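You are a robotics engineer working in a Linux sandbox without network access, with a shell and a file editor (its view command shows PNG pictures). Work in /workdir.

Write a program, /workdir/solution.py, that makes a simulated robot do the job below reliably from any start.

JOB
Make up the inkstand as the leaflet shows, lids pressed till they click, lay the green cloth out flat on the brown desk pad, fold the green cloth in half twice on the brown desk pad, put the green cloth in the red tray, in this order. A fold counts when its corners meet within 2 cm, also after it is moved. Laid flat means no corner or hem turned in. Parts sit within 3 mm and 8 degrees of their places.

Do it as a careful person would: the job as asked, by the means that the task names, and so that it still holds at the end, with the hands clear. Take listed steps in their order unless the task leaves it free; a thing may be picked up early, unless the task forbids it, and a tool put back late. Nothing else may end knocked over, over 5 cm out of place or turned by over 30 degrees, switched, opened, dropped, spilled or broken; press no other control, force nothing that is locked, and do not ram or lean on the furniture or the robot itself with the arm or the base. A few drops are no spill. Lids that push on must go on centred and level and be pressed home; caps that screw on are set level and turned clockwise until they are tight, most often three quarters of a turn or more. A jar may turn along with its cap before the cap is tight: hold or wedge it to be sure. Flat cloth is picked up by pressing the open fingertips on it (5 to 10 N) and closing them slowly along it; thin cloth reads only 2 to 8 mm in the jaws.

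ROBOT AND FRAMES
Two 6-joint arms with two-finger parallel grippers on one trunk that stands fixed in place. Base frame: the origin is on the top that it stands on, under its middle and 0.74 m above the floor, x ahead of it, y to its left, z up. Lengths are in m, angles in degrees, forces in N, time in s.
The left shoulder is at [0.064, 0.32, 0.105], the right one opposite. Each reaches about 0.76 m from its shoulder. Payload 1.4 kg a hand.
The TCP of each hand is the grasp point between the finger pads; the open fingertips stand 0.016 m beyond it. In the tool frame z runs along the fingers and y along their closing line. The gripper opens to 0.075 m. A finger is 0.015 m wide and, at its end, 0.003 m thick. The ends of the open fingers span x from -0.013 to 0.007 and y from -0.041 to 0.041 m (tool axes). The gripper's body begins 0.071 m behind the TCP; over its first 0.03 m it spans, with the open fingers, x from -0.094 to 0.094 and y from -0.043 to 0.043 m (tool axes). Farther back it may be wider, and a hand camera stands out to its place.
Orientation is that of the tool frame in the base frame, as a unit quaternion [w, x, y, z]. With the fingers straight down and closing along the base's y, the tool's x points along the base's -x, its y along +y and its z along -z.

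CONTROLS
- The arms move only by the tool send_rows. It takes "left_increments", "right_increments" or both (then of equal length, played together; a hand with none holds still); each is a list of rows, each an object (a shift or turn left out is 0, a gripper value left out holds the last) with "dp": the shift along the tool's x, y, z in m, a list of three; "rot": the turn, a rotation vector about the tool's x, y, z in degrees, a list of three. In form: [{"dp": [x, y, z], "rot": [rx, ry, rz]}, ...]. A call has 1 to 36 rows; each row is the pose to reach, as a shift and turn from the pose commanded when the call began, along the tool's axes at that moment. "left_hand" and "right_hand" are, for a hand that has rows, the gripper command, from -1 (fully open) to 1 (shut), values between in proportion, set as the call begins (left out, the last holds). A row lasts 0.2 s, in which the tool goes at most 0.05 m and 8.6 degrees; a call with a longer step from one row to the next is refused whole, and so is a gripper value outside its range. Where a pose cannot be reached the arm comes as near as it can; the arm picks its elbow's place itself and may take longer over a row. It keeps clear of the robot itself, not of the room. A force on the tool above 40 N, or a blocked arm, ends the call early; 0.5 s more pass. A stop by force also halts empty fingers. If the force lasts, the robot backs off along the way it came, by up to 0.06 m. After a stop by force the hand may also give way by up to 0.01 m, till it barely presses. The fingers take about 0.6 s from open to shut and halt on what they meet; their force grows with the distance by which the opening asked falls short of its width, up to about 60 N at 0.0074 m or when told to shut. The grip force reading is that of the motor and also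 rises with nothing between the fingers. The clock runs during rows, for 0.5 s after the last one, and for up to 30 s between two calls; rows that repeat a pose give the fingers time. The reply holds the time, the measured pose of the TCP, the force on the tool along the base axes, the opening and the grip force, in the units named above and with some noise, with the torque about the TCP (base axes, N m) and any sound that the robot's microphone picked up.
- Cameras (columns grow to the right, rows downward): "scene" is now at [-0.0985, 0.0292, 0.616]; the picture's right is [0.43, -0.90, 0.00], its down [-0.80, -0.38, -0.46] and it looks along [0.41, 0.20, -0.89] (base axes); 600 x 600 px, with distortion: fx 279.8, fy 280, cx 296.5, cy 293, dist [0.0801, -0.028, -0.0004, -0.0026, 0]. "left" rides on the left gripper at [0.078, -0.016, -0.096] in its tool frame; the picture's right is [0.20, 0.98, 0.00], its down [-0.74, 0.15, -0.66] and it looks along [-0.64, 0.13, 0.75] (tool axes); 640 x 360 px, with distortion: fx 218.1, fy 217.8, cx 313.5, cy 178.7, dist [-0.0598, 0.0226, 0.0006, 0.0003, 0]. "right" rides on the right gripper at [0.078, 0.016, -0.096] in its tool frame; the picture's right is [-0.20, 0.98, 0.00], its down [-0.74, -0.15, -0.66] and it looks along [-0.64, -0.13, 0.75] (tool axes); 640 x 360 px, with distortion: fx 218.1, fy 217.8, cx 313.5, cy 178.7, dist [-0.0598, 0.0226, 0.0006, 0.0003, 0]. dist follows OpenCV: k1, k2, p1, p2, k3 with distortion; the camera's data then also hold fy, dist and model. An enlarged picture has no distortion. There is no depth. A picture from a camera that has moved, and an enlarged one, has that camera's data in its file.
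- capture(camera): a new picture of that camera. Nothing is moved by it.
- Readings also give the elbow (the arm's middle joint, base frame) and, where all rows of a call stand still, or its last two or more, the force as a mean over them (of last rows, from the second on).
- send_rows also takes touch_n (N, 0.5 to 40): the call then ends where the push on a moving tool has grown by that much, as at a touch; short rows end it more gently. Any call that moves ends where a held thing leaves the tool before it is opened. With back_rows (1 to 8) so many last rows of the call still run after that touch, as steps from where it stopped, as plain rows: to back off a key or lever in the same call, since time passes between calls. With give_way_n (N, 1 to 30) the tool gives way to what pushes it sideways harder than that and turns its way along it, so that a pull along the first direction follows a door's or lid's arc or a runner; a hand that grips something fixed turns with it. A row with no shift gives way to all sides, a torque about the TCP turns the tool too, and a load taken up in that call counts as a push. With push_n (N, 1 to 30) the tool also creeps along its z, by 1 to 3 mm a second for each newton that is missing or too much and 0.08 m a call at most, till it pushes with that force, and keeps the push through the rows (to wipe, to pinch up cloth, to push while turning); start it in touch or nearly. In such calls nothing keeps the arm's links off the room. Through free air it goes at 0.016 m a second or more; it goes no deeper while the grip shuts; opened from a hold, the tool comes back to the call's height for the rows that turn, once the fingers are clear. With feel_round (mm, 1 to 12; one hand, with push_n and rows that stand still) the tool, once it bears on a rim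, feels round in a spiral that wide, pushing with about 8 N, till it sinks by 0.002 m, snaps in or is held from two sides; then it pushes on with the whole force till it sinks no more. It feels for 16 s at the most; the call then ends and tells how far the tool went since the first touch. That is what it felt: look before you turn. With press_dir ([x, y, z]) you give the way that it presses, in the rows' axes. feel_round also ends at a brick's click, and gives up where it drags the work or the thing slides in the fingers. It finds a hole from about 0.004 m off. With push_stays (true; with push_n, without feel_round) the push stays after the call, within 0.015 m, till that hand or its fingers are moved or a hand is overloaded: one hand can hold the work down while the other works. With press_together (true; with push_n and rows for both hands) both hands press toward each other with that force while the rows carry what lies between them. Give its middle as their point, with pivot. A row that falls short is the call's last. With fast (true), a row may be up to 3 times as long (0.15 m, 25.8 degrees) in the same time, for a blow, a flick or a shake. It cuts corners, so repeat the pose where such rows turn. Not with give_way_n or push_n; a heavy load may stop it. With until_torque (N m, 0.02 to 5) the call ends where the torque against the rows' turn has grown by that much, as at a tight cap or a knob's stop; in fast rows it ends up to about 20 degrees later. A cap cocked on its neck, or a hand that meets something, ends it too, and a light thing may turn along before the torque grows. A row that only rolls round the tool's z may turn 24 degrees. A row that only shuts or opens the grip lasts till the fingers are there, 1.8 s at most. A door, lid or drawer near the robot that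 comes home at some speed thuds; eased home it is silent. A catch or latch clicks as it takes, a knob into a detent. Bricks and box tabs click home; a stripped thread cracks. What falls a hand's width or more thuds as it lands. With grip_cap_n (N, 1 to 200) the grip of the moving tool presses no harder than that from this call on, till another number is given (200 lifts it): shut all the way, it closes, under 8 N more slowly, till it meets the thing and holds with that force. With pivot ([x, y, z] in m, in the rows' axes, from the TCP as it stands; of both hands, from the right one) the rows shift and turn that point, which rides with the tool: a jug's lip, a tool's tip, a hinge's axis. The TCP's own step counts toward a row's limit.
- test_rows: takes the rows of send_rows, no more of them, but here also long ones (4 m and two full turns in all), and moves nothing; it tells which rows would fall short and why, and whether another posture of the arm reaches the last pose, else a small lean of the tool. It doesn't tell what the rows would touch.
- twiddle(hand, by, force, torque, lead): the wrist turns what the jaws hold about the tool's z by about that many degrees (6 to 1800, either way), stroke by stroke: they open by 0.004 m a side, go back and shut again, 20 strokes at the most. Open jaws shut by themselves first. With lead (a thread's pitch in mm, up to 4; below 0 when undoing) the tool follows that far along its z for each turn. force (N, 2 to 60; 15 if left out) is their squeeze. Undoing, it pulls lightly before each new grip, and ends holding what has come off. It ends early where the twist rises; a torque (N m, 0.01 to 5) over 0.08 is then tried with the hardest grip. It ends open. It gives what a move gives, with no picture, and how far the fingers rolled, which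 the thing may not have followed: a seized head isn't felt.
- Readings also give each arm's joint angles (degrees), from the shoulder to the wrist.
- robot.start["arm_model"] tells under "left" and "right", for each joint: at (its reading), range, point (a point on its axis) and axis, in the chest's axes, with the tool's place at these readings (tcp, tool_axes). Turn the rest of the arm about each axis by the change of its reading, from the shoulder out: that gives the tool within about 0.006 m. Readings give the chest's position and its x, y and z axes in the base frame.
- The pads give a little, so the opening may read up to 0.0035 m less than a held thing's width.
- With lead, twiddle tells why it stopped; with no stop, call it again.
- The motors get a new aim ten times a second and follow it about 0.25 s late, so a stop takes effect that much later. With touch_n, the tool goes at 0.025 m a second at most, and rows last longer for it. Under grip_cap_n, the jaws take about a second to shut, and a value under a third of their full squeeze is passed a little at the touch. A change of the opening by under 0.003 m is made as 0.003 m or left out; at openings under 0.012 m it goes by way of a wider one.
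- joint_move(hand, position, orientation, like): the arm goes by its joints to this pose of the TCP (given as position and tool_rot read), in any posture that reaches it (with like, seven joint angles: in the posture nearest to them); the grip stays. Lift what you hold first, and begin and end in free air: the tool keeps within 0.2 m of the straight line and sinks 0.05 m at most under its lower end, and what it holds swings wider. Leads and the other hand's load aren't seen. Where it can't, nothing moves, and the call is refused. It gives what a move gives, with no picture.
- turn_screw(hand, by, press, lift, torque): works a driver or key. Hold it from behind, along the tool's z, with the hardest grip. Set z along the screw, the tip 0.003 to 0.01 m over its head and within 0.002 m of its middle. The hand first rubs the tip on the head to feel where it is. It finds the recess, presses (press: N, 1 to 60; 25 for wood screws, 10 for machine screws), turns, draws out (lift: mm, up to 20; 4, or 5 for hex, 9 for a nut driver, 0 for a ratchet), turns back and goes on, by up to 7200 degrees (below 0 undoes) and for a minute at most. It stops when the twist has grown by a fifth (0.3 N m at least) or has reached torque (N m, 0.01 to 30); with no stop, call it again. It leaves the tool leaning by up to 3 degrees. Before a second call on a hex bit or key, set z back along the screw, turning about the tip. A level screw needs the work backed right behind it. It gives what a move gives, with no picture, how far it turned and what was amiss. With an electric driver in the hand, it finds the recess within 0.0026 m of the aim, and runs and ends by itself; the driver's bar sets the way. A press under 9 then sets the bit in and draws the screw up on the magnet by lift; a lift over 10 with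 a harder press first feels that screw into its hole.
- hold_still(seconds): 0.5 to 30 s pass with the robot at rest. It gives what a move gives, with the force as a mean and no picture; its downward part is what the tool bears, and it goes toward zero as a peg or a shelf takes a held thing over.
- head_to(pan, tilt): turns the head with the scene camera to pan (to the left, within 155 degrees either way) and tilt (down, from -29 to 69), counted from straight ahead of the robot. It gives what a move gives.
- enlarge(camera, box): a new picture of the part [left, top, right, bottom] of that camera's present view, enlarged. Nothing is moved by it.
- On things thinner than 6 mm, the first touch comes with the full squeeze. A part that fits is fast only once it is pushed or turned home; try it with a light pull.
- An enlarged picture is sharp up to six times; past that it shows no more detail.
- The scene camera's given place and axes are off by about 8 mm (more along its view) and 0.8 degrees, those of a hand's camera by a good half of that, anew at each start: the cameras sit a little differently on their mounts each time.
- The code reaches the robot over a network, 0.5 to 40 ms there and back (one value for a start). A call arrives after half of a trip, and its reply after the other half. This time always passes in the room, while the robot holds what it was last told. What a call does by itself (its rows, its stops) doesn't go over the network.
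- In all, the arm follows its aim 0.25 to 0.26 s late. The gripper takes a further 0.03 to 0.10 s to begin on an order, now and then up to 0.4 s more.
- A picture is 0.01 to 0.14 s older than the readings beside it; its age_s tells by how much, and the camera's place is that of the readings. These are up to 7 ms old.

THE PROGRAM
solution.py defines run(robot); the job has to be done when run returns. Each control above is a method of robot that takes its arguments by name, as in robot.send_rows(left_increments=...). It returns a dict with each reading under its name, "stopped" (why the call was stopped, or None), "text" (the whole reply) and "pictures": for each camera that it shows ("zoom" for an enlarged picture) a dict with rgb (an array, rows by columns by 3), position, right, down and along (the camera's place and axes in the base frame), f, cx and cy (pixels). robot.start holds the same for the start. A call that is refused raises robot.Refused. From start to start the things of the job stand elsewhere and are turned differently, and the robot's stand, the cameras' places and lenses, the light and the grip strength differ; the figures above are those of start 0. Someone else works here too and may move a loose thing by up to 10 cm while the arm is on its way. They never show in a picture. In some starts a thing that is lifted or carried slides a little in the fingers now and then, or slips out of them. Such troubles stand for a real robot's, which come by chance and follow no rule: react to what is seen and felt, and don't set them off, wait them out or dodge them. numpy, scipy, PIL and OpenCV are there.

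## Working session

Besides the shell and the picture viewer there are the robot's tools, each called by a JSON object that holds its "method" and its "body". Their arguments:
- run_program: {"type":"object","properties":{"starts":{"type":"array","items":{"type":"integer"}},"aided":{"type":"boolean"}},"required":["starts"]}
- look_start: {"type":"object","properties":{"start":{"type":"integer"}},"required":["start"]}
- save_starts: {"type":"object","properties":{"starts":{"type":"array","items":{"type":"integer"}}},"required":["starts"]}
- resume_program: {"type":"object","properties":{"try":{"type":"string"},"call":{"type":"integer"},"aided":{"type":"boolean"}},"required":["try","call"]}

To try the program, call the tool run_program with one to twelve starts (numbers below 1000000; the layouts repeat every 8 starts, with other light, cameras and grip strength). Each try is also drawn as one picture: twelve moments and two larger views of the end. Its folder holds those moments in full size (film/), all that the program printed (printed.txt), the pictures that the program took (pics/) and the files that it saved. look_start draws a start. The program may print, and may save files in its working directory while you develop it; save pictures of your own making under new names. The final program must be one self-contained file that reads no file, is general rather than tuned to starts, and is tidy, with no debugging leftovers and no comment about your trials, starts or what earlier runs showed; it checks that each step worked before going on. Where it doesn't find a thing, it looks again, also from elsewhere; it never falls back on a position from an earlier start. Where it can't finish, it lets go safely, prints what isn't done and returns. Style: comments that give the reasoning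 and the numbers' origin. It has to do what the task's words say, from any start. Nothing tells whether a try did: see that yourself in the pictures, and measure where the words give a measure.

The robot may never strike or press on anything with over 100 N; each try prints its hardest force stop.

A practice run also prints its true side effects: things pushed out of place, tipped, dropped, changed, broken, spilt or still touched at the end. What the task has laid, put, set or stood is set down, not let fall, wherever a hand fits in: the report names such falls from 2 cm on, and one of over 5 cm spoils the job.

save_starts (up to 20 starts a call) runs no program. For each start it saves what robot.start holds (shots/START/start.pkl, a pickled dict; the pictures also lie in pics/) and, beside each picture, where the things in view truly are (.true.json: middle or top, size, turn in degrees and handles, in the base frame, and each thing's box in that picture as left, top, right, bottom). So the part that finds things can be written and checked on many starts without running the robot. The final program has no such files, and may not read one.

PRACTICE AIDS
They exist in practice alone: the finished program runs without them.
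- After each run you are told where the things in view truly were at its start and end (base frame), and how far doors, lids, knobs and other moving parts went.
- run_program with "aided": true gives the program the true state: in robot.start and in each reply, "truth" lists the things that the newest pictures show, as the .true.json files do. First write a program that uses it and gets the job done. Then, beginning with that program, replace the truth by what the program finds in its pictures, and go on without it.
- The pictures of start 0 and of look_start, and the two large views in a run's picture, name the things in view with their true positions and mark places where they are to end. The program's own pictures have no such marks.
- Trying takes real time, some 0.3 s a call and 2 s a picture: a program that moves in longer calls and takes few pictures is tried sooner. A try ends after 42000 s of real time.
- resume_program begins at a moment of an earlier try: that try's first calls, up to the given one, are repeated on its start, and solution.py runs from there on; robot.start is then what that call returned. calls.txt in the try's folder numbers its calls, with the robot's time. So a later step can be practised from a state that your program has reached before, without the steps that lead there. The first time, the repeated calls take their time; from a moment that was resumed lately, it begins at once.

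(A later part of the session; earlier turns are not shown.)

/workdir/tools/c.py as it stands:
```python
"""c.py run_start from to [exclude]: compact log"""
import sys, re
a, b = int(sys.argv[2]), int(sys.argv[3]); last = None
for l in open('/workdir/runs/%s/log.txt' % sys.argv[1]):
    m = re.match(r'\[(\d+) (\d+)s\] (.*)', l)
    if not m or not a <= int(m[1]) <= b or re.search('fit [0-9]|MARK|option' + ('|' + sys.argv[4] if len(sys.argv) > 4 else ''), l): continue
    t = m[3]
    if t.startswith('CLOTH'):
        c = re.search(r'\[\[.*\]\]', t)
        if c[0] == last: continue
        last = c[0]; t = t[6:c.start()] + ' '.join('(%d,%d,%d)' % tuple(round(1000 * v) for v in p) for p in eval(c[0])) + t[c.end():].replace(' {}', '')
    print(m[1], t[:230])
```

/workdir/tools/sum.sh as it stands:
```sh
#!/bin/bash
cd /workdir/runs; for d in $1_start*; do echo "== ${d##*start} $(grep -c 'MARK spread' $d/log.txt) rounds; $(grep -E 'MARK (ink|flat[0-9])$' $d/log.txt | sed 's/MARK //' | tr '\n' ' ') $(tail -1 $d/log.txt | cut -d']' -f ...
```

View /workdir/pics/m.png

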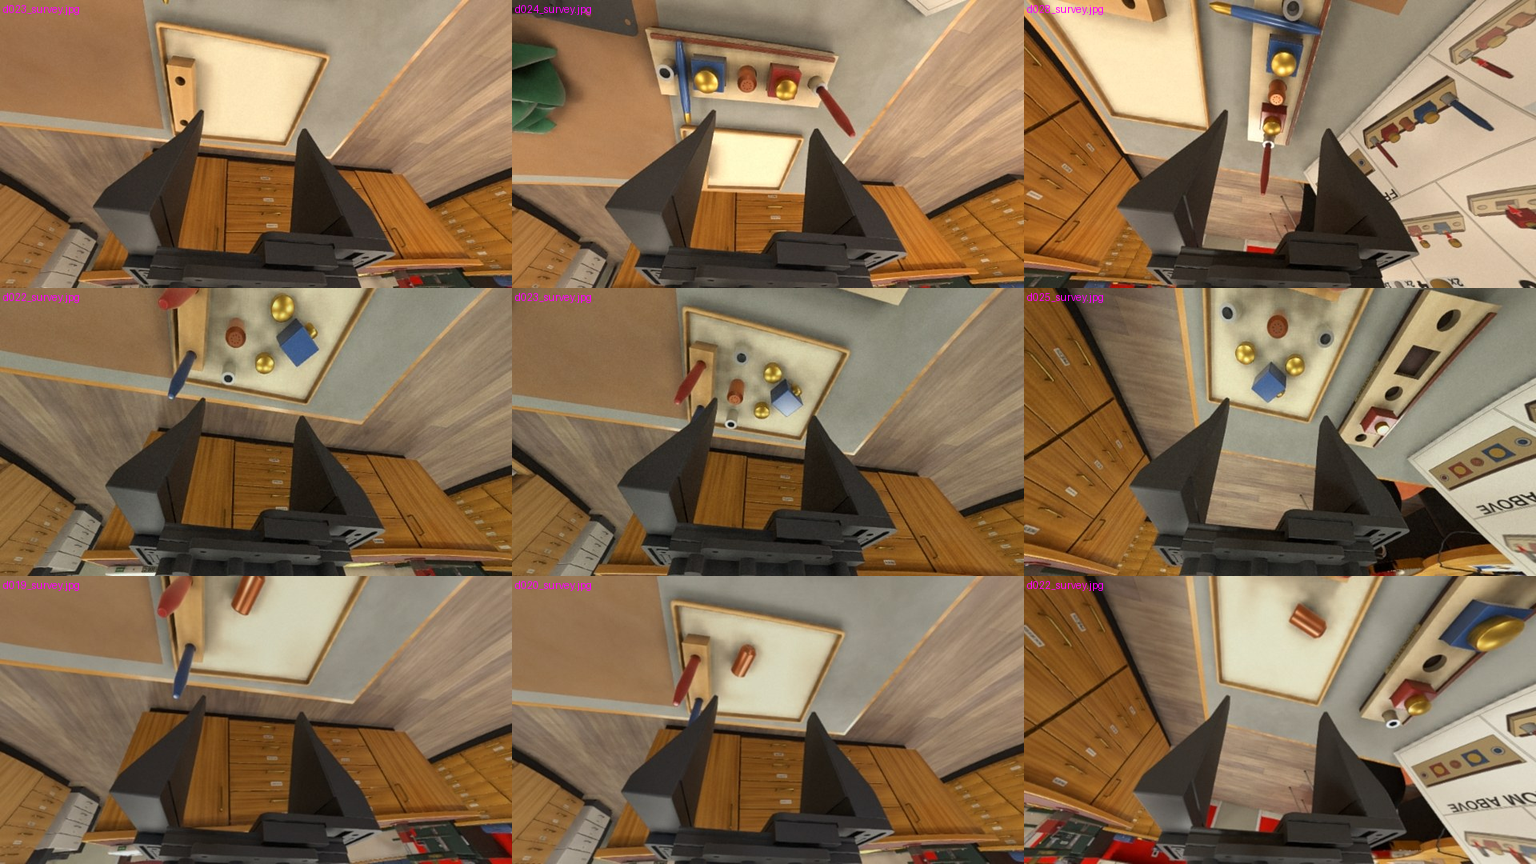

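{"method": "run_program", "body": {"starts": [55,60,62,63,64,65,66,67,68,69,70,71], "aided": true}}

```text
start 55: the program ran to its end; ended at 1901 s after 1030 calls; force stops 0; side effects: signing cloth is still touched; picture: runs/101_start55/film.png
truly, at the start (base frame, m): inkstand base middle [0.102, 0.561, 0.015], turned 79.0 degrees; inkwell middle [0.264, 0.61, 0.027], turned 95.0 degrees; pen socket middle [0.358, 0.501, 0.022], turned 90.0 degrees; desk pen middle [0.336, 0.45, 0.066], turned 90.0 degrees; inkwell middle [0.336, 0.61, 0.027], turned 86.0 degrees; pen socket middle [0.242, 0.501, 0.022], turned 90.0 degrees; desk pen middle [0.264, 0.45, 0.066], turned 90.0 degrees; sand shaker middle [0.3, 0.501, 0.028], turned 90.0 degrees; inkwell lid middle [0.336, 0.55, 0.015], turned 90.0 degrees; inkwell lid middle [0.264, 0.55, 0.015], turned 90.0 degrees; green cloth middle [0.185, 0.217, 0.025], its own corners [[0.276, 0.157, 0.006], [0.256, 0.236, 0.001], [0.128, 0.3, 0.001], [0.152, 0.144, 0.001]], 18% lying open; brown desk pad top [0.2, 0.215, 0.0], turned 90.0 degrees; red tray inside top [0.303, -0.144, 0.005], turned 93.0 degrees; red tray middle [0.303, -0.144, 0.011], turned 93.0 degrees; inkstand parts tray middle [0.3, 0.535, 0.019], turned 90.0 degrees; inkstand leaflet middle [-0.151, 0.446, 0.133], turned 94.0 degrees
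truly, at the end (base frame, m): inkstand base middle [0.102, 0.561, 0.015], turned 79.0 degrees; inkwell middle [0.094, 0.513, 0.034], turned 79.0 degrees; pen socket middle [0.122, 0.657, 0.029], turned 86.0 degrees; desk pen middle [0.081, 0.467, 0.079], turned 152.0 degrees; inkwell middle [0.112, 0.608, 0.034], turned 79.0 degrees; pen socket middle [0.084, 0.465, 0.029], turned 125.0 degrees; desk pen middle [0.121, 0.658, 0.079], turned 132.0 degrees; sand shaker middle [0.103, 0.561, 0.035], turned 91.0 degrees; inkwell lid middle [0.112, 0.608, 0.056], turned 149.0 degrees; inkwell lid middle [0.094, 0.513, 0.056], turned 161.0 degrees; green cloth middle [0.264, 0.203, 0.004], its own corners [[0.119, 0.065, 0.001], [0.43, 0.103, 0.002], [0.402, 0.28, 0.001], [0.167, 0.268, 0.001]], 80% lying open; brown desk pad top [0.2, 0.215, 0.0], turned 90.0 degrees; red tray inside top [0.303, -0.144, 0.005], turned 93.0 degrees; red tray middle [0.303, -0.144, 0.011], turned 93.0 degrees; inkstand parts tray middle [0.3, 0.535, 0.019], turned 90.0 degrees; inkstand leaflet middle [-0.151, 0.446, 0.133], turned 94.0 degrees

start 60: the program ran to its end; ended at 1900 s after 1008 calls; force stops 0; side effects: none; picture: runs/101_start60/film.png
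truly, at the start (base frame, m): inkstand base middle [0.097, 0.565, 0.015], turned 79.0 degrees; inkwell middle [0.264, 0.61, 0.027], turned 95.0 degrees; pen socket middle [0.358, 0.501, 0.022], turned 90.0 degrees; desk pen middle [0.336, 0.45, 0.066], turned 90.0 degrees; inkwell middle [0.336, 0.61, 0.027], turned 86.0 degrees; pen socket middle [0.242, 0.501, 0.022], turned 90.0 degrees; desk pen middle [0.264, 0.45, 0.066], turned 90.0 degrees; sand shaker middle [0.3, 0.501, 0.028], turned 90.0 degrees; inkwell lid middle [0.336, 0.55, 0.015], turned 90.0 degrees; inkwell lid middle [0.264, 0.55, 0.015], turned 90.0 degrees; green cloth middle [0.185, 0.217, 0.025], its own corners [[0.276, 0.157, 0.006], [0.256, 0.236, 0.001], [0.128, 0.3, 0.001], [0.152, 0.144, 0.001]], 18% lying open; brown desk pad top [0.2, 0.215, 0.0], turned 90.0 degrees; red tray inside top [0.287, -0.12, 0.005], turned 97.0 degrees; red tray middle [0.287, -0.12, 0.011], turned 97.0 degrees; inkstand leaflet middle [-0.144, 0.504, 0.133], turned 88.0 degrees; inkstand parts tray middle [0.3, 0.535, 0.019], turned 90.0 degrees
truly, at the end (base frame, m): inkstand base middle [0.097, 0.565, 0.015], turned 79.0 degrees; inkwell middle [0.088, 0.518, 0.034], turned 79.0 degrees; pen socket middle [0.115, 0.662, 0.029], turned 87.0 degrees; desk pen middle [0.079, 0.468, 0.079], turned 157.0 degrees; inkwell middle [0.106, 0.612, 0.034], turned 79.0 degrees; pen socket middle [0.079, 0.469, 0.029], turned 119.0 degrees; desk pen middle [0.115, 0.662, 0.079], turned 134.0 degrees; sand shaker middle [0.097, 0.564, 0.035], turned 91.0 degrees; inkwell lid middle [0.106, 0.612, 0.056], turned 121.0 degrees; inkwell lid middle [0.088, 0.518, 0.056], turned 160.0 degrees; green cloth middle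 [0.35, 0.202, -0.006], its own corners [[0.2, 0.354, 0.001], [0.462, 0.353, -0.063], [0.458, 0.048, -0.065], [0.236, 0.079, 0.001]], 81% lying open; brown desk pad top [0.2, 0.215, 0.0], turned 90.0 degrees; red tray inside top [0.287, -0.12, 0.005], turned 97.0 degrees; red tray middle [0.287, -0.12, 0.011], turned 97.0 degrees; inkstand parts tray middle [0.3, 0.535, 0.019], turned 90.0 degrees; inkstand leaflet middle [-0.144, 0.504, 0.133], turned 88.0 degrees

start 62: the program ran to its end; ended at 1900 s after 1016 calls; force stops 0; side effects: none; picture: runs/101_start62/film.png
truly, at the start (base frame, m): inkstand base middle [0.123, 0.567, 0.015], turned 90.0 degrees; inkwell middle [0.281, 0.623, 0.027], turned 93.0 degrees; pen socket middle [0.371, 0.512, 0.022], turned 88.0 degrees; desk pen middle [0.348, 0.461, 0.066], turned 88.0 degrees; inkwell middle [0.353, 0.621, 0.027], turned 84.0 degrees; pen socket middle [0.256, 0.515, 0.022], turned 88.0 degrees; desk pen middle [0.276, 0.463, 0.066], turned 88.0 degrees; sand shaker middle [0.314, 0.513, 0.028], turned 88.0 degrees; inkwell lid middle [0.351, 0.561, 0.015], turned 88.0 degrees; inkwell lid middle [0.279, 0.563, 0.015], turned 88.0 degrees; green cloth middle [0.185, 0.217, 0.025], its own corners [[0.276, 0.157, 0.006], [0.256, 0.236, 0.001], [0.128, 0.3, 0.001], [0.152, 0.144, 0.001]], 18% lying open; brown desk pad top [0.2, 0.215, 0.0], turned 90.0 degrees; red tray inside top [0.269, -0.143, 0.005], turned 74.0 degrees; inkstand parts tray middle [0.315, 0.547, 0.019], turned 88.0 degrees; red tray middle [0.269, -0.143, 0.011], turned 74.0 degrees; inkstand leaflet middle [-0.158, 0.525, 0.133], turned 80.0 degrees
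truly, at the end (base frame, m): inkstand base middle [0.123, 0.567, 0.015], turned 90.0 degrees; inkwell middle [0.124, 0.518, 0.034], turned 90.0 degrees; pen socket middle [0.123, 0.666, 0.029], turned 85.0 degrees; desk pen middle [0.123, 0.472, 0.079], turned 130.0 degrees; inkwell middle [0.124, 0.615, 0.034], turned 90.0 degrees; pen socket middle [0.124, 0.469, 0.029], turned 118.0 degrees; desk pen middle [0.123, 0.666, 0.079], turned 131.0 degrees; sand shaker middle [0.124, 0.567, 0.035], turned 123.0 degrees; inkwell lid middle [0.124, 0.518, 0.056], turned 110.0 degrees; inkwell lid middle [0.124, 0.615, 0.056], turned 156.0 degrees; green cloth middle [0.352, 0.204, -0.007], its own corners [[0.205, 0.367, 0.001], [0.448, 0.354, -0.061], [0.46, 0.048, -0.062], [0.206, 0.054, 0.001]], 82% lying open; brown desk pad top [0.2, 0.215, 0.0], turned 90.0 degrees; red tray inside top [0.269, -0.143, 0.005], turned 74.0 degrees; red tray middle [0.269, -0.143, 0.011], turned 74.0 degrees; inkstand parts tray middle [0.315, 0.547, 0.019], turned 88.0 degrees

start 63: the program ran to its end; ended at 1900 s after 992 calls; force stops 0; side effects: signing cloth is still touched; picture: runs/101_start63/film.png
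truly, at the start (base frame, m): inkstand base middle [0.102, 0.561, 0.015], turned 79.0 degrees; inkwell middle [0.264, 0.61, 0.027], turned 95.0 degrees; pen socket middle [0.358, 0.501, 0.022], turned 90.0 degrees; desk pen middle [0.336, 0.45, 0.066], turned 90.0 degrees; inkwell middle [0.336, 0.61, 0.027], turned 86.0 degrees; pen socket middle [0.242, 0.501, 0.022], turned 90.0 degrees; desk pen middle [0.264, 0.45, 0.066], turned 90.0 degrees; sand shaker middle [0.3, 0.501, 0.028], turned 90.0 degrees; inkwell lid middle [0.336, 0.55, 0.015], turned 90.0 degrees; inkwell lid middle [0.264, 0.55, 0.015], turned 90.0 degrees; green cloth middle [0.185, 0.217, 0.025], its own corners [[0.276, 0.157, 0.006], [0.256, 0.236, 0.001], [0.128, 0.3, 0.001], [0.152, 0.144, 0.001]], 18% lying open; brown desk pad top [0.2, 0.215, 0.0], turned 90.0 degrees; red tray inside top [0.303, -0.144, 0.005], turned 93.0 degrees; red tray middle [0.303, -0.144, 0.011], turned 93.0 degrees; inkstand parts tray middle [0.3, 0.535, 0.019], turned 90.0 degrees; inkstand leaflet middle [-0.151, 0.446, 0.133], turned 94.0 degrees
truly, at the end (base frame, m): inkstand base middle [0.102, 0.561, 0.015], turned 79.0 degrees; inkwell middle [0.093, 0.514, 0.034], turned 79.0 degrees; pen socket middle [0.122, 0.658, 0.029], turned 85.0 degrees; desk pen middle [0.082, 0.468, 0.079], turned 152.0 degrees; inkwell middle [0.112, 0.609, 0.034], turned 79.0 degrees; pen socket middle [0.084, 0.465, 0.029], turned 125.0 degrees; desk pen middle [0.122, 0.658, 0.079], turned 132.0 degrees; sand shaker middle [0.103, 0.561, 0.035], turned 100.0 degrees; inkwell lid middle [0.112, 0.609, 0.056], turned 168.0 degrees; inkwell lid middle [0.093, 0.514, 0.056], turned 160.0 degrees; green cloth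 middle [0.306, 0.204, 0.001], its own corners [[0.202, 0.053, 0.002], [0.153, 0.326, 0.001], [0.457, 0.36, -0.003], [0.46, 0.046, -0.002]], 90% lying open; brown desk pad top [0.2, 0.215, 0.0], turned 90.0 degrees; red tray inside top [0.303, -0.144, 0.005], turned 93.0 degrees; inkstand parts tray middle [0.3, 0.535, 0.019], turned 90.0 degrees; red tray middle [0.303, -0.144, 0.011], turned 93.0 degrees

start 64: the program ran to its end; ended at 1901 s after 1045 calls; force stops 0; side effects: none; picture: runs/101_start64/film.png
truly, at the start (base frame, m): inkstand base middle [0.11, 0.538, 0.015], turned 94.0 degrees; inkwell middle [0.278, 0.631, 0.027], turned 97.0 degrees; pen socket middle [0.374, 0.525, 0.022], turned 92.0 degrees; desk pen middle [0.354, 0.474, 0.066], turned 92.0 degrees; inkwell middle [0.349, 0.634, 0.027], turned 88.0 degrees; pen socket middle [0.259, 0.522, 0.022], turned 92.0 degrees; desk pen middle [0.285, 0.472, 0.066], turned 92.0 degrees; sand shaker middle [0.317, 0.524, 0.028], turned 92.0 degrees; inkwell lid middle [0.351, 0.574, 0.015], turned 92.0 degrees; inkwell lid middle [0.279, 0.571, 0.015], turned 92.0 degrees; green cloth middle [0.185, 0.217, 0.025], its own corners [[0.276, 0.157, 0.006], [0.256, 0.236, 0.001], [0.128, 0.3, 0.001], [0.152, 0.144, 0.001]], 18% lying open; brown desk pad top [0.2, 0.215, 0.0], turned 90.0 degrees; red tray inside top [0.235, -0.137, 0.005], turned 90.0 degrees; inkstand leaflet middle [-0.139, 0.569, 0.133], turned 78.0 degrees; red tray middle [0.235, -0.137, 0.011], turned 90.0 degrees; inkstand parts tray middle [0.316, 0.558, 0.019], turned 92.0 degrees
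truly, at the end (base frame, m): inkstand base middle [0.11, 0.538, 0.015], turned 94.0 degrees; inkwell middle [0.113, 0.49, 0.034], turned 94.0 degrees; pen socket middle [0.105, 0.637, 0.029], turned 90.0 degrees; desk pen middle [0.117, 0.44, 0.079], turned 148.0 degrees; inkwell middle [0.107, 0.587, 0.034], turned 93.0 degrees; pen socket middle [0.117, 0.44, 0.029], turned 112.0 degrees; desk pen middle [0.104, 0.633, 0.079], turned 140.0 degrees; sand shaker middle [0.111, 0.538, 0.035], turned 89.0 degrees; inkwell lid middle [0.107, 0.587, 0.056], turned 169.0 degrees; inkwell lid middle [0.113, 0.49, 0.056], turned 105.0 degrees; green cloth middle [0.349, 0.196, -0.007], its own corners [[0.451, 0.352, -0.064], [0.458, 0.04, -0.061], [0.201, 0.043, 0.003], [0.206, 0.348, 0.014]], 82% lying open; brown desk pad top [0.2, 0.215, 0.0], turned 90.0 degrees; red tray inside top [0.235, -0.138, 0.005], turned 90.0 degrees; inkstand parts tray middle [0.316, 0.559, 0.019], turned 92.0 degrees; red tray middle [0.235, -0.138, 0.011], turned 90.0 degrees

start 65: the program ran to its end; ended at 1902 s after 977 calls; force stops 0; side effects: signing cloth is still touched; picture: runs/101_start65/film.png
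truly, at the start (base frame, m): inkstand base middle [0.113, 0.559, 0.015], turned 86.0 degrees; inkwell middle [0.294, 0.633, 0.027], turned 88.0 degrees; pen socket middle [0.374, 0.513, 0.022], turned 83.0 degrees; desk pen middle [0.346, 0.465, 0.066], turned 83.0 degrees; inkwell middle [0.366, 0.624, 0.027], turned 79.0 degrees; pen socket middle [0.26, 0.527, 0.022], turned 83.0 degrees; desk pen middle [0.275, 0.474, 0.066], turned 83.0 degrees; sand shaker middle [0.317, 0.52, 0.028], turned 83.0 degrees; inkwell lid middle [0.358, 0.564, 0.015], turned 83.0 degrees; inkwell lid middle [0.287, 0.573, 0.015], turned 83.0 degrees; green cloth middle [0.185, 0.217, 0.025], its own corners [[0.276, 0.157, 0.006], [0.256, 0.236, 0.001], [0.128, 0.3, 0.001], [0.152, 0.144, 0.001]], 18% lying open; brown desk pad top [0.2, 0.215, 0.0], turned 90.0 degrees; red tray inside top [0.264, -0.156, 0.005], turned 95.0 degrees; red tray middle [0.264, -0.156, 0.011], turned 95.0 degrees; inkstand parts tray middle [0.321, 0.554, 0.019], turned 83.0 degrees; inkstand leaflet middle [-0.153, 0.447, 0.133], turned 82.0 degrees
truly, at the end (base frame, m): inkstand base middle [0.113, 0.559, 0.015], turned 86.0 degrees; inkwell middle [0.111, 0.511, 0.034], turned 86.0 degrees; pen socket middle [0.12, 0.657, 0.029], turned 92.0 degrees; desk pen middle [0.106, 0.464, 0.079], turned 140.0 degrees; inkwell middle [0.117, 0.607, 0.034], turned 86.0 degrees; pen socket middle [0.107, 0.461, 0.029], turned 127.0 degrees; desk pen middle [0.121, 0.657, 0.079], turned 122.0 degrees; sand shaker middle [0.113, 0.56, 0.035], turned 91.0 degrees; inkwell lid middle [0.117, 0.607, 0.056], turned 171.0 degrees; inkwell lid middle [0.111, 0.511, 0.056], turned 151.0 degrees; green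 cloth middle [0.249, 0.208, 0.002], its own corners [[0.102, 0.042, 0.001], [0.408, 0.071, 0.009], [0.389, 0.378, 0.004], [0.095, 0.324, 0.001]], 96% lying open; brown desk pad top [0.2, 0.215, 0.0], turned 90.0 degrees; red tray inside top [0.264, -0.158, 0.005], turned 95.0 degrees; red tray middle [0.264, -0.158, 0.011], turned 95.0 degrees; inkstand parts tray middle [0.321, 0.554, 0.019], turned 83.0 degrees

start 66: the program ran to its end; ended at 1905 s after 1049 calls; force stops 0; side effects: none; picture: runs/101_start66/film.png
truly, at the start (base frame, m): inkstand base middle [0.108, 0.549, 0.015], turned 91.0 degrees; inkwell middle [0.267, 0.623, 0.027], turned 97.0 degrees; pen socket middle [0.364, 0.516, 0.022], turned 92.0 degrees; desk pen middle [0.344, 0.465, 0.066], turned 92.0 degrees; inkwell middle [0.339, 0.625, 0.027], turned 88.0 degrees; pen socket middle [0.249, 0.513, 0.022], turned 92.0 degrees; desk pen middle [0.272, 0.463, 0.066], turned 92.0 degrees; sand shaker middle [0.307, 0.515, 0.028], turned 92.0 degrees; inkwell lid middle [0.341, 0.565, 0.015], turned 92.0 degrees; inkwell lid middle [0.269, 0.563, 0.015], turned 92.0 degrees; green cloth middle [0.185, 0.217, 0.025], its own corners [[0.276, 0.157, 0.006], [0.256, 0.236, 0.001], [0.128, 0.3, 0.001], [0.152, 0.144, 0.001]], 18% lying open; brown desk pad top [0.2, 0.215, 0.0], turned 90.0 degrees; red tray inside top [0.275, -0.128, 0.005], turned 69.0 degrees; inkstand parts tray middle [0.306, 0.549, 0.019], turned 92.0 degrees; red tray middle [0.275, -0.128, 0.011], turned 69.0 degrees; inkstand leaflet middle [-0.145, 0.495, 0.133], turned 89.0 degrees
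truly, at the end (base frame, m): inkstand base middle [0.108, 0.549, 0.015], turned 91.0 degrees; inkwell middle [0.11, 0.501, 0.034], turned 92.0 degrees; pen socket middle [0.106, 0.647, 0.029], turned 87.0 degrees; desk pen middle [0.109, 0.453, 0.079], turned 154.0 degrees; inkwell middle [0.108, 0.596, 0.034], turned 91.0 degrees; pen socket middle [0.112, 0.451, 0.029], turned 129.0 degrees; desk pen middle [0.107, 0.644, 0.079], turned 137.0 degrees; sand shaker middle [0.109, 0.548, 0.035], turned 89.0 degrees; inkwell lid middle [0.108, 0.596, 0.056], turned 119.0 degrees; inkwell lid middle [0.11, 0.501, 0.056], turned 155.0 degrees; green cloth middle [0.312, 0.133, 0.004], its own corners [[0.242, 0.058, 0.003], [0.242, 0.055, 0.001], [0.241, 0.056, 0.001], [0.243, 0.057, 0.009]], 26% lying open; brown desk pad top [0.2, 0.215, 0.0], turned 90.0 degrees; red tray inside top [0.275, -0.128, 0.005], turned 69.0 degrees; red tray middle [0.275, -0.128, 0.011], turned 69.0 degrees; inkstand parts tray middle [0.306, 0.549, 0.019], turned 92.0 degrees

start 67: the program ran to its end; ended at 499 s after 266 calls; force stops 0; side effects: none; picture: runs/101_start67/film.png
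truly, at the start (base frame, m): inkstand base middle [0.092, 0.551, 0.015], turned 105.0 degrees; inkwell middle [0.281, 0.644, 0.027], turned 92.0 degrees; pen socket middle [0.368, 0.53, 0.022], turned 87.0 degrees; desk pen middle [0.344, 0.481, 0.066], turned 87.0 degrees; inkwell middle [0.353, 0.64, 0.027], turned 83.0 degrees; pen socket middle [0.253, 0.537, 0.022], turned 87.0 degrees; desk pen middle [0.272, 0.485, 0.066], turned 87.0 degrees; sand shaker middle [0.311, 0.534, 0.028], turned 87.0 degrees; inkwell lid middle [0.349, 0.581, 0.015], turned 87.0 degrees; inkwell lid middle [0.278, 0.584, 0.015], turned 87.0 degrees; green cloth middle [0.185, 0.217, 0.025], its own corners [[0.276, 0.157, 0.006], [0.256, 0.236, 0.001], [0.128, 0.3, 0.001], [0.152, 0.144, 0.001]], 18% lying open; brown desk pad top [0.2, 0.215, 0.0], turned 90.0 degrees; red tray inside top [0.245, -0.132, 0.005], turned 84.0 degrees; inkstand parts tray middle [0.313, 0.568, 0.019], turned 87.0 degrees; red tray middle [0.245, -0.132, 0.011], turned 84.0 degrees; inkstand leaflet middle [-0.14, 0.514, 0.133], turned 88.0 degrees
truly, at the end (base frame, m): inkstand base middle [0.092, 0.551, 0.015], turned 105.0 degrees; inkwell middle [0.105, 0.505, 0.034], turned 105.0 degrees; pen socket middle [0.067, 0.645, 0.029], turned 108.0 degrees; desk pen middle [0.344, 0.481, 0.066], turned 87.0 degrees; inkwell middle [0.08, 0.598, 0.034], turned 105.0 degrees; pen socket middle [0.119, 0.456, 0.029], turned 124.0 degrees; desk pen middle [0.272, 0.485, 0.066], turned 87.0 degrees; sand shaker middle [0.335, 0.516, 0.028], turned 87.0 degrees; inkwell lid middle [0.08, 0.598, 0.056], turned 178.0 degrees; inkwell lid middle [0.105, 0.505, 0.056], turned 152.0 degrees; green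 cloth middle [0.185, 0.217, 0.025], its own corners [[0.276, 0.157, 0.006], [0.256, 0.236, 0.001], [0.128, 0.3, 0.001], [0.152, 0.144, 0.001]], 18% lying open; brown desk pad top [0.2, 0.215, 0.0], turned 90.0 degrees; red tray inside top [0.245, -0.132, 0.005], turned 84.0 degrees; inkstand parts tray middle [0.313, 0.568, 0.019], turned 87.0 degrees; red tray middle [0.245, -0.132, 0.011], turned 84.0 degrees
Not done: make up the inkstand, lay the cloth out flat, fold the cloth twice, put the cloth in the tray (the copper shaker is not in its place).

start 68: the program ran to its end; ended at 1900 s after 1033 calls; force stops 0; side effects: signing cloth is still touched; picture: runs/101_start68/film.png
truly, at the start (base frame, m): inkstand base middle [0.097, 0.565, 0.015], turned 79.0 degrees; inkwell middle [0.264, 0.61, 0.027], turned 95.0 degrees; pen socket middle [0.358, 0.501, 0.022], turned 90.0 degrees; desk pen middle [0.336, 0.45, 0.066], turned 90.0 degrees; inkwell middle [0.336, 0.61, 0.027], turned 86.0 degrees; pen socket middle [0.242, 0.501, 0.022], turned 90.0 degrees; desk pen middle [0.264, 0.45, 0.066], turned 90.0 degrees; sand shaker middle [0.3, 0.501, 0.028], turned 90.0 degrees; inkwell lid middle [0.336, 0.55, 0.015], turned 90.0 degrees; inkwell lid middle [0.264, 0.55, 0.015], turned 90.0 degrees; green cloth middle [0.185, 0.217, 0.025], its own corners [[0.276, 0.157, 0.006], [0.256, 0.236, 0.001], [0.128, 0.3, 0.001], [0.152, 0.144, 0.001]], 18% lying open; brown desk pad top [0.2, 0.215, 0.0], turned 90.0 degrees; red tray inside top [0.287, -0.12, 0.005], turned 97.0 degrees; inkstand parts tray middle [0.3, 0.535, 0.019], turned 90.0 degrees; red tray middle [0.287, -0.12, 0.011], turned 97.0 degrees; inkstand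 leaflet middle [-0.144, 0.504, 0.133], turned 88.0 degrees
truly, at the end (base frame, m): inkstand base middle [0.097, 0.565, 0.015], turned 79.0 degrees; inkwell middle [0.088, 0.518, 0.034], turned 79.0 degrees; pen socket middle [0.115, 0.662, 0.029], turned 86.0 degrees; desk pen middle [0.077, 0.471, 0.079], turned 157.0 degrees; inkwell middle [0.105, 0.612, 0.034], turned 79.0 degrees; pen socket middle [0.078, 0.469, 0.029], turned 128.0 degrees; desk pen middle [0.116, 0.659, 0.079], turned 135.0 degrees; sand shaker middle [0.097, 0.564, 0.035], turned 92.0 degrees; inkwell lid middle [0.105, 0.612, 0.056], turned 69.0 degrees; inkwell lid middle [0.088, 0.518, 0.056], turned 162.0 degrees; green cloth middle [0.325, 0.203, 0.002], its own corners [[0.459, 0.057, 0.023], [0.307, 0.048, 0.002], [0.291, 0.356, 0.002], [0.425, 0.341, 0.029]], 74% lying open; brown desk pad top [0.2, 0.215, 0.0], turned 90.0 degrees; red tray inside top [0.287, -0.12, 0.005], turned 97.0 degrees; inkstand parts tray middle [0.3, 0.535, 0.019], turned 90.0 degrees; red tray middle [0.287, -0.12, 0.011], turned 97.0 degrees

start 69: the program ran to its end; ended at 1902 s after 1019 calls; force stops 0; side effects: none; picture: runs/101_start69/film.png
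truly, at the start (base frame, m): inkstand base middle [0.112, 0.537, 0.015], turned 93.0 degrees; inkwell middle [0.264, 0.61, 0.027], turned 95.0 degrees; pen socket middle [0.358, 0.501, 0.022], turned 90.0 degrees; desk pen middle [0.336, 0.45, 0.066], turned 90.0 degrees; inkwell middle [0.336, 0.61, 0.027], turned 86.0 degrees; pen socket middle [0.242, 0.501, 0.022], turned 90.0 degrees; desk pen middle [0.264, 0.45, 0.066], turned 90.0 degrees; sand shaker middle [0.3, 0.501, 0.028], turned 90.0 degrees; inkwell lid middle [0.336, 0.55, 0.015], turned 90.0 degrees; inkwell lid middle [0.264, 0.55, 0.015], turned 90.0 degrees; green cloth middle [0.185, 0.217, 0.025], its own corners [[0.276, 0.157, 0.006], [0.256, 0.236, 0.001], [0.128, 0.3, 0.001], [0.152, 0.144, 0.001]], 18% lying open; brown desk pad top [0.2, 0.215, 0.0], turned 90.0 degrees; red tray inside top [0.273, -0.152, 0.005], turned 83.0 degrees; inkstand parts tray middle [0.3, 0.535, 0.019], turned 90.0 degrees; red tray middle [0.273, -0.152, 0.011], turned 83.0 degrees; inkstand leaflet middle [-0.114, 0.584, 0.133], turned 88.0 degrees
truly, at the end (base frame, m): inkstand base middle [0.112, 0.537, 0.015], turned 93.0 degrees; inkwell middle [0.115, 0.488, 0.034], turned 93.0 degrees; pen socket middle [0.108, 0.635, 0.029], turned 87.0 degrees; desk pen middle [0.117, 0.443, 0.079], turned 158.0 degrees; inkwell middle [0.11, 0.584, 0.034], turned 93.0 degrees; pen socket middle [0.119, 0.44, 0.029], turned 130.0 degrees; desk pen middle [0.108, 0.635, 0.079], turned 135.0 degrees; sand shaker middle [0.112, 0.537, 0.035], turned 87.0 degrees; inkwell lid middle [0.11, 0.584, 0.056], turned 117.0 degrees; inkwell lid middle [0.115, 0.488, 0.056], turned 153.0 degrees; green cloth middle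 [0.266, 0.203, 0.002], its own corners [[0.109, 0.055, 0.001], [0.163, 0.34, 0.005], [0.422, 0.359, 0.001], [0.417, 0.047, 0.009]], 96% lying open; brown desk pad top [0.2, 0.215, 0.0], turned 90.0 degrees; red tray inside top [0.273, -0.152, 0.005], turned 83.0 degrees; inkstand parts tray middle [0.3, 0.534, 0.019], turned 90.0 degrees; red tray middle [0.273, -0.152, 0.011], turned 83.0 degrees

start 70: the program ran to its end; ended at 1902 s after 1019 calls; force stops 0; side effects: none; picture: runs/101_start70/film.png
truly, at the start (base frame, m): inkstand base middle [0.123, 0.567, 0.015], turned 90.0 degrees; inkwell middle [0.281, 0.623, 0.027], turned 93.0 degrees; pen socket middle [0.371, 0.512, 0.022], turned 88.0 degrees; desk pen middle [0.348, 0.461, 0.066], turned 88.0 degrees; inkwell middle [0.353, 0.621, 0.027], turned 84.0 degrees; pen socket middle [0.256, 0.515, 0.022], turned 88.0 degrees; desk pen middle [0.276, 0.463, 0.066], turned 88.0 degrees; sand shaker middle [0.314, 0.513, 0.028], turned 88.0 degrees; inkwell lid middle [0.351, 0.561, 0.015], turned 88.0 degrees; inkwell lid middle [0.279, 0.563, 0.015], turned 88.0 degrees; green cloth middle [0.185, 0.217, 0.025], its own corners [[0.276, 0.157, 0.006], [0.256, 0.236, 0.001], [0.128, 0.3, 0.001], [0.152, 0.144, 0.001]], 18% lying open; brown desk pad top [0.2, 0.215, 0.0], turned 90.0 degrees; red tray inside top [0.269, -0.143, 0.005], turned 74.0 degrees; inkstand parts tray middle [0.315, 0.547, 0.019], turned 88.0 degrees; red tray middle [0.269, -0.143, 0.011], turned 74.0 degrees; inkstand leaflet middle [-0.158, 0.525, 0.133], turned 80.0 degrees
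truly, at the end (base frame, m): inkstand base middle [0.123, 0.567, 0.015], turned 90.0 degrees; inkwell middle [0.124, 0.518, 0.034], turned 90.0 degrees; pen socket middle [0.123, 0.666, 0.029], turned 84.0 degrees; desk pen middle [0.123, 0.472, 0.079], turned 129.0 degrees; inkwell middle [0.123, 0.614, 0.034], turned 90.0 degrees; pen socket middle [0.124, 0.468, 0.029], turned 122.0 degrees; desk pen middle [0.123, 0.666, 0.079], turned 132.0 degrees; sand shaker middle [0.124, 0.567, 0.035], turned 94.0 degrees; inkwell lid middle [0.123, 0.614, 0.056], turned 115.0 degrees; inkwell lid middle [0.124, 0.518, 0.056], turned 112.0 degrees; green cloth middle [0.315, 0.206, 0.003], its own corners [[0.388, 0.05, 0.009], [0.402, 0.058, 0.001], [0.388, 0.367, 0.001], [0.384, 0.362, 0.004]], 51% lying open; brown desk pad top [0.2, 0.215, 0.0], turned 90.0 degrees; red tray inside top [0.269, -0.143, 0.005], turned 74.0 degrees; inkstand parts tray middle [0.315, 0.547, 0.019], turned 88.0 degrees; red tray middle [0.269, -0.143, 0.011], turned 74.0 degrees

start 71: the program ran to its end; ended at 1677 s after 904 calls; force stops 0; side effects: none; picture: runs/101_start71/film.png
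truly, at the start (base frame, m): inkstand base middle [0.102, 0.561, 0.015], turned 79.0 degrees; inkwell middle [0.264, 0.61, 0.027], turned 95.0 degrees; pen socket middle [0.358, 0.501, 0.022], turned 90.0 degrees; desk pen middle [0.336, 0.45, 0.066], turned 90.0 degrees; inkwell middle [0.336, 0.61, 0.027], turned 86.0 degrees; pen socket middle [0.242, 0.501, 0.022], turned 90.0 degrees; desk pen middle [0.264, 0.45, 0.066], turned 90.0 degrees; sand shaker middle [0.3, 0.501, 0.028], turned 90.0 degrees; inkwell lid middle [0.336, 0.55, 0.015], turned 90.0 degrees; inkwell lid middle [0.264, 0.55, 0.015], turned 90.0 degrees; green cloth middle [0.185, 0.217, 0.025], its own corners [[0.276, 0.157, 0.006], [0.256, 0.236, 0.001], [0.128, 0.3, 0.001], [0.152, 0.144, 0.001]], 18% lying open; brown desk pad top [0.2, 0.215, 0.0], turned 90.0 degrees; red tray inside top [0.303, -0.144, 0.005], turned 93.0 degrees; red tray middle [0.303, -0.144, 0.011], turned 93.0 degrees; inkstand parts tray middle [0.3, 0.535, 0.019], turned 90.0 degrees; inkstand leaflet middle [-0.151, 0.446, 0.133], turned 94.0 degrees
truly, at the end (base frame, m): inkstand base middle [0.102, 0.561, 0.015], turned 79.0 degrees; inkwell middle [0.093, 0.514, 0.034], turned 79.0 degrees; pen socket middle [0.122, 0.658, 0.029], turned 86.0 degrees; desk pen middle [0.085, 0.465, 0.079], turned 154.0 degrees; inkwell middle [0.111, 0.609, 0.034], turned 78.0 degrees; pen socket middle [0.084, 0.466, 0.029], turned 124.0 degrees; desk pen middle [0.122, 0.656, 0.079], turned 134.0 degrees; sand shaker middle [0.103, 0.562, 0.035], turned 91.0 degrees; inkwell lid middle [0.111, 0.609, 0.056], turned 168.0 degrees; inkwell lid middle [0.093, 0.514, 0.056], turned 159.0 degrees; green cloth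 middle [0.328, -0.148, 0.011], its own corners [[0.41, -0.207, 0.009], [0.402, -0.213, 0.006], [0.401, -0.217, 0.006], [0.406, -0.214, 0.006]], 25% lying open; brown desk pad top [0.2, 0.215, 0.0], turned 90.0 degrees; red tray inside top [0.303, -0.144, 0.005], turned 93.0 degrees; red tray middle [0.303, -0.144, 0.011], turned 93.0 degrees; inkstand parts tray middle [0.3, 0.535, 0.019], turned 90.0 degrees
```

```bash
cd /workdir; cp -r src src_101; tools/sum.sh 101 8; grep -h "SPREAD" runs/101_*/log.txt | awk '{print $4,$5}' | tr '\n' ';'; grep "\] stroke" runs/101_*/log.txt | cut -c14-100
```

```text
== 55 22 rounds; [227 366s] ink [379 664s] flat4 [773 1408s] flat3  [1030 1901s
[551 962s] once more [stow]
[840 1524s] the corners of the first fold do not meet [fold_again]
[1030 1901s] FAILED SystemError(time cap) [(main, 2419), (do_job, 2400), (spread_out, 2281), (pull_open, 2192), (pinch, 1921), (mo
== 60 24 rounds; [229 367s] ink [699 1317s] flat4  [1008 1900s
[99 155s] the fingers have missed the gold lid [pick, grasp] 0.0 [0.3325 0.5583 0.0062] [([0.363, 0.602, 0.015], 0), ([0.264, 0.55
[251 420s] a hand does not hold the cloth [pull_open, pinch, check_hold]
[404 720s] a hand does not hold the cloth [hang_out, take_far_edge, scoop, check_hold]
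[832 1537s] the corners of the second fold do not meet [fold_again]
[857 1579s] a hand does not hold the cloth [pull_open, pinch, check_hold]
[1008 1900s] FAILED SystemError(time cap) [(main, 2419), (do_job, 2400), (spread_out, 2270), (draw_in, 2111), (slide, 1970), (set_
== 62 20 rounds; [233 368s] ink [483 868s] flat4  [1016 1900s
[171 270s] the fingers have missed the copper shaker [pick, grasp] 0.0 [0.311  0.5093 0.0262] [([0.321, 0.581, 0.028], 0)]
[654 1163s] once more [stow]
[695 1254s] a hand does not hold the cloth [pull_open, pinch, check_hold]
[1016 1900s] FAILED SystemError(time cap) [(main, 2419), (do_job, 2400), (spread_out, 2253), (inspect, 2050), (PATCH, 2488), (__in
== 63 23 rounds; [233 375s] ink [490 872s] flat4  [992 1900s
[605 1061s] the corners of the second fold do not meet [fold_again]
[650 1162s] a hand does not hold the cloth [pull_open, pinch, check_hold]
[674 1223s] a hand does not hold the cloth [pull_open, pinch, check_hold]
[761 1417s] stopped in row 5 (left hand): the held thing left the tool [pull_open, pinch, move, follow]
[992 1900s] FAILED SystemError(time cap) [(main, 2419), (do_job, 2400), (spread_out, 2274), (hang_out, 2216), (take_far_edge, 2085
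== 64 23 rounds; [224 354s] ink [497 885s] flat4 [614 1081s] flat3  [1045 1901s
[256 419s] a hand does not hold the cloth [pull_open, pinch, check_hold]
[283 468s] a hand does not hold the cloth [pull_open, pinch, check_hold]
[350 602s] a hand does not hold the cloth [pull_open, pinch, check_hold]
[529 930s] a hand does not hold the cloth [fold_once, take_far_edge, scoop, check_hold]
[790 1380s] once more [stow]
[1045 1901s] FAILED SystemError(time cap) [(main, 2419), (do_job, 2400), (spread_out, 2253), (inspect, 2050), (PATCH, 2488), (__in
== 65 23 rounds; [232 385s] ink [389 676s] flat4  [977 1902s
[504 870s] the corners of the second fold do not meet [fold_again]
[624 1146s] a hand does not hold the cloth [pull_open, pinch, check_hold]
[977 1902s] FAILED SystemError(time cap) [(main, 2419), (do_job, 2400), (spread_out, 2253), (inspect, 2050), (PATCH, 2488), (__ini
== 66 19 rounds; [231 364s] ink [390 672s] flat4 [936 1722s] flat3  [1049 1905s
[579 992s] once more [stow]
[1049 1905s] FAILED SystemError(time cap) [(main, 2419), (do_job, 2403), (fold_again, 2360), (inspect, 2049), (step_aside, 1066), 
== 67 0 rounds;  [265 495s
[180 294s] the copper shaker is not where it was seen [pick] 0.0398 [0.3374 0.5166 0.0999] [([0.335, 0.516, 0.028], 0)]
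[197 334s] the copper shaker is not where it was seen [pick] 0.0398 [0.338  0.5165 0.0968] [([0.335, 0.516, 0.028], 0)]
[214 374s] the copper shaker is not where it was seen [pick] 0.0398 [0.3385 0.5153 0.0989] [([0.335, 0.516, 0.028], 0)]
[231 414s] the copper shaker is not where it was seen [pick] 0.0398 [0.3383 0.5146 0.0993] [([0.335, 0.516, 0.028], 0)]
[248 454s] the copper shaker is not where it was seen [pick] 0.0398 [0.3385 0.5157 0.1018] [([0.335, 0.516, 0.028], 0)]
[265 495s] the copper shaker is not where it was seen [pick] 0.0398 [0.3385 0.5159 0.0987] [([0.335, 0.516, 0.028], 0)]
== 68 22 rounds; [222 353s] ink [514 940s] flat4  [1033 1900s
[277 473s] a hand does not hold the cloth [pull_open, pinch, check_hold]
[433 793s] a hand does not hold the cloth [pull_open, pinch, check_hold]
[688 1242s] once more [stow]
[760 1395s] a hand does not hold the cloth [pull_open, pinch, check_hold]
[967 1785s] a hand does not hold the cloth [hang_out, take_far_edge, scoop, check_hold]
[1033 1900s] FAILED SystemError(time cap) [(main, 2419), (do_job, 2400), (spread_out, 2274), (hang_out, 2216), (take_far_edge, 209
== 69 25 rounds; [220 350s] ink [492 880s] flat4 [1005 1876s] flat3  [1019 1902s
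[253 413s] stopped in row 4 (left hand): the held thing left the tool [pull_open, pinch, move, follow]
[280 464s] the arms would meet [pull_open, tauten, carry, travel]
[618 1088s] stopped in row 3 (left hand): the arm was blocked [fold_again, slip_out, lift_off, shift, carry, travel]
[647 1141s] a hand does not hold the cloth [pull_open, pinch, check_hold]
[675 1200s] a hand does not hold the cloth [pull_open, pinch, check_hold]
[702 1251s] a hand does not hold the cloth [pull_open, pinch, check_hold]
[729 1311s] a hand does not hold the cloth [pull_open, pinch, check_hold]
[756 1366s] a hand does not hold the cloth [pull_open, pinch, check_hold]
== 70 25 rounds; [220 342s] ink [543 1020s] flat4 [965 1817s] flat3  [1019 1902s
[287 492s] a hand does not hold the cloth [pull_open, pinch, check_hold]
[302 529s] a hand does not hold the cloth [pull_open, pinch, check_hold]
[331 600s] a hand does not hold the cloth [pull_open, pinch, check_hold]
[346 636s] a hand does not hold the cloth [pull_open, pinch, check_hold]
[715 1314s] once more [stow]
[821 1551s] a hand does not hold the cloth [pull_open, pinch, check_hold]
[1019 1902s] FAILED SystemError(time cap) [(main, 2419), (do_job, 2402), (turn_round, 2334), (slide, 1970), (set_down, 1891), (pre
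== 71 20 rounds; [222 356s] ink [730 1373s] flat4  [904 1676s
[258 430s] stopped in row 27 (right hand): the held thing left the tool [pull_open, tauten, carry, travel]
[286 485s] stopped in row 4 (left hand): the held thing left the tool [pull_open, pinch, move, follow]
[349 622s] a hand does not hold the cloth [pull_open, pinch, check_hold]
fold2 17;end 23;fold2 31;fold2 5;end 6;fold2 13;fold2 17;end 14;fold2 24;fold2 10;end 8;fold2 12;end 7;fold2 9;end 6;fold2 7;end 14;t55/log.txt:[306 533s] stroke left [0.4156 0.3461] 0.010300924705278058 0.0
t55/log.txt:[683 1245s] stroke left [0.4082 0.046 ] 0.019498024311444626 0.0
t60/log.txt:[991 1869s] stroke right [0.2078 0.0486] 0.025175519709159582 0.0
t63/log.txt:[402 716s] stroke left [0.4269 0.0541] 0.010369261850027955 0.0
t64/log.txt:[423 753s] stroke right [0.3813 0.0168] 0.014494907456473183 0.0
t65/log.txt:[288 498s] stroke right [ 0.2799 -0.0238] 0.011402855810305687 7.4054574770
t65/log.txt:[300 514s] stroke left [0.4054 0.2697] 0.0184354047082591 0.0
t68/log.txt:[486 887s] stroke right [0.2195 0.0454] 0.01869340753481478 0.0
t70/log.txt:[862 1640s] stroke right [ 0.3532 -0.0025] 0.019856762341681683 0.0
t70/log.txt:[875 1658s] stroke left [0.4197 0.3075] 0.019191833289686207 0.0
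t71/log.txt:[451 856s] stroke left [ 0.3847 -0.0028] 0.026324862889549272 2.67436796769
t71/log.txt:[541 1019s] stroke right [0.1037 0.0379] 0.01177372522909628 0.017777777777
t71/log.txt:[599 1123s] stroke right [0.1953 0.0338] 0.012189404167327923 0.0
t71/log.txt:[657 1239s] stroke left [0.4289 0.0395] 0.012305096455926073 0.0
```

```bash
cd /workdir; python3 tools/growth.py 101; grep -E "layers|SPREAD" runs/101_*/log.txt | cut -c14-110 | sed 's/\/log.txt//' ; python3 tools/c.py 101_start67 160 182 | cut -c1-140; ls runs/101_start67/d*unseen* | head -2
```

```text
101 55  6/5   5/7   5/7   5/5  | 17 14 17 23 | fold2 [[-1, 5], [-6, 3], [-12, 11]] end [[3, 5], [4, -7], [3, 12]]
101 60  6/5   7/7   7/7   5/6  | 31 | fold2 [[-3, 5], [-5, -23], [-9, -15]] end [[-5, -3], [23, -5], [15, -9]]
101 62  1/1   3/2   3/2   2/5  |  5  5  9  6 | fold2 [[-1, 2], [-3, 2], [-3, -1]] end [[0, 2], [1, 3], [4, 0]]
101 63  3/1   2/3   2/3   2/1  | 13 | fold2 [[-1, -1], [-3, -7], [-9, 0]] end [[1, -1], [7, -3], [0, -9]]
101 64 18/7  18/5  18/5  19/4  | 17 13 18 14 | fold2 [[-2, -4], [-6, 4], [-12, 3]] end [[7, -3], [3, 3], [1, -1]]
101 65  9/4  13/6  13/6  11/6  | 24 | fold2 [[-5, 9], [-15, 3], [-19, 6]] end [[-9, -5], [-3, -15], [-6, -19]]
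101 66  5/10  5/11  5/11  4/12 | 10 10 10  8 | fold2 [[-4, 4], [2, 10], [-2, 8]] end [[-4, 3], [0, 7], [3, 5]]
101 68  6/7   5/6   5/6   4/6  | 12  9 10  7 | fold2 [[-2, 8], [-5, 5], [-6, 8]] end [[3, 6], [0, 4], [3, 2]]
101 70  4/3   2/1   2/1   3/1  |  9  8  8  6 | fold2 [[-1, -3], [-1, -6], [-2, -3]] end [[0, -1], [-1, -4], [-2, -2]]
101 71  5/2   8/2   8/2   6/0  |  7  6 10 14 | fold2 [[-4, 6], [-2, 2], [-4, 4]] end [[-1, 4], [4, 1], [8, -6]]
t55:[446 779s] layers [0, 0, 0, 0]
t55:[494 855s] SPREAD fold2 17 [[5, -5, -5], [-6, 7, 1], [2, 1, 6], [0, -4, -3]] [0.249 0
t55:[494 855s] layers [154, 29, 1, 0]
t55:[551 962s] SPREAD end 23 [[-3, 3, -8], [1, -10, 10], [2, 9, 1], [1, -3, -3]] [ 0.398 
t55:[840 1524s] layers [251, 249, 244, 229]
t60:[783 1459s] layers [5, 0, 0, 0]
t60:[832 1537s] SPREAD fold2 31 [[7, 5, 6], [15, 1, 8], [-13, -1, -7], [-8, -4, -8]] [0.2
t60:[832 1537s] layers [987, 759, 593, 318]
t62:[549 980s] layers [0, 0, 0, 0]
t62:[597 1056s] SPREAD fold2 5 [[2, 1, 2], [-1, 1, 1], [-1, -1, 0], [1, -2, -2]] [0.245 0
t62:[597 1056s] layers [8, 0, 0, 0]
t62:[654 1163s] SPREAD end 6 [[3, 1, 2], [0, -2, 1], [-1, -1, 0], [-1, 1, -2]] [ 0.339 -0
t63:[557 985s] layers [0, 0, 0, 0]
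t63:[605 1061s] SPREAD fold2 13 [[-2, -3, -4], [-2, 6, 5], [5, 0, 3], [-1, -2, -3]] [0.24
t63:[605 1061s] layers [570, 379, 346, 302]
t64:[681 1195s] layers [123, 57, 14, 0]
t64:[729 1272s] SPREAD fold2 17 [[1, -5, -8], [-2, 7, 3], [-3, 1, 3], [5, -3, 3]] [0.248 
t64:[729 1272s] layers [277, 88, 25, 0]
t64:[790 1380s] SPREAD end 14 [[-3, 0, -9], [-2, 1, 4], [0, -3, 4], [4, 3, 2]] [ 0.325 -0
t65:[456 792s] layers [2, 0, 0, 0]
t65:[504 870s] SPREAD fold2 24 [[-5, -5, -6], [2, 5, 2], [-2, 9, 8], [5, -10, -6]] [0.244
t65:[504 870s] layers [377, 157, 66, 1]
t66:[473 811s] layers [0, 0, 0, 0]
t66:[521 886s] SPREAD fold2 10 [[6, -1, -1], [-2, 1, 2], [-4, -3, -1], [2, 3, -1]] [0.234
t66:[521 886s] layers [184, 49, 0, 0]
t66:[579 992s] SPREAD end 8 [[0, 4, -1], [3, -1, 2], [0, -3, 0], [-4, 1, -1]] [ 0.333 -0.
t66:[1004 1836s] layers [2, 0, 0, 0]
t68:[582 1057s] layers [0, 0, 0, 0]
t68:[630 1134s] SPREAD fold2 12 [[-3, -1, 1], [0, 2, 1], [-3, 3, 2], [5, -3, -5]] [0.245 
t68:[630 1134s] layers [34, 0, 0, 0]
t68:[688 1242s] SPREAD end 7 [[2, -3, 0], [-2, -1, 1], [2, 1, 1], [-2, 3, -2]] [ 0.386 -0
t69:[574 1024s] layers [0, 0, 0, 0]
t70:[610 1133s] layers [0, 0, 0, 0]
t70:[658 1209s] SPREAD fold2 9 [[-3, -1, -4], [0, 0, -3], [3, 0, 2], [0, 1, 3]] [0.248 0.
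t70:[658 1209s] layers [183, 11, 0, 0]
t70:[715 1314s] SPREAD end 6 [[1, -2, -3], [1, -1, -2], [0, 2, 1], [-1, 0, 2]] [ 0.333 -0
t71:[798 1491s] layers [0, 0, 0, 0]
t71:[846 1568s] SPREAD fold2 7 [[-1, 1, 2], [3, -3, -1], [-3, 1, -1], [1, -1, -1]] [0.249
t71:[846 1568s] layers [0, 0, 0, 0]
t71:[904 1676s] SPREAD end 14 [[5, 6, 2], [-3, 0, -1], [-4, -4, -1], [1, -1, -1]] [ 0.405
164   push [ -0.3   0.1 -11.9]
167 placed steel socket share 0.94 z 0.0087 [3. 0.] off [ 2. -0.  0.] tilt 0
167 plan copper shaker [ 1.46  5.   73.29 91.85]
169    sight copper shaker [ 0.2555  0.5075 -0.    ] sure 0.12 share 0.29 False err [-79.5  -8.5  -0.5] tilt 0
169 plan copper shaker [ 1.39  5.   98.43 91.85]
171 unseen [([0.335, 0.516, 0.028], 0)]
173 survey (0.33, 0.54, 0) [([0.335, 0.516, 0.028], 0)]
173 plan copper shaker [ 1.39  5.   98.48 91.85]
175 unseen [([0.335, 0.516, 0.028], 0)]
177 survey (0.33, 0.54, 0) [([0.335, 0.516, 0.028], 0)]
177 plan copper shaker [ 1.39  5.   98.51 91.85]
179 unseen [([0.335, 0.516, 0.028], 0)]
180 TROUBLE the copper shaker is not where it was seen ['pick'] 0.0398 [0.3374 0.5166 0.0999] [([0.335, 0.516, 0.028], 0)]
182 survey (0.33, 0.54, 0) [([0.335, 0.516, 0.028], 0)]
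182 plan copper shaker [ 1.39  5.   98.47 91.85]
runs/101_start67/d021_unseen.jpg
runs/101_start67/d023_unseen.jpg
```

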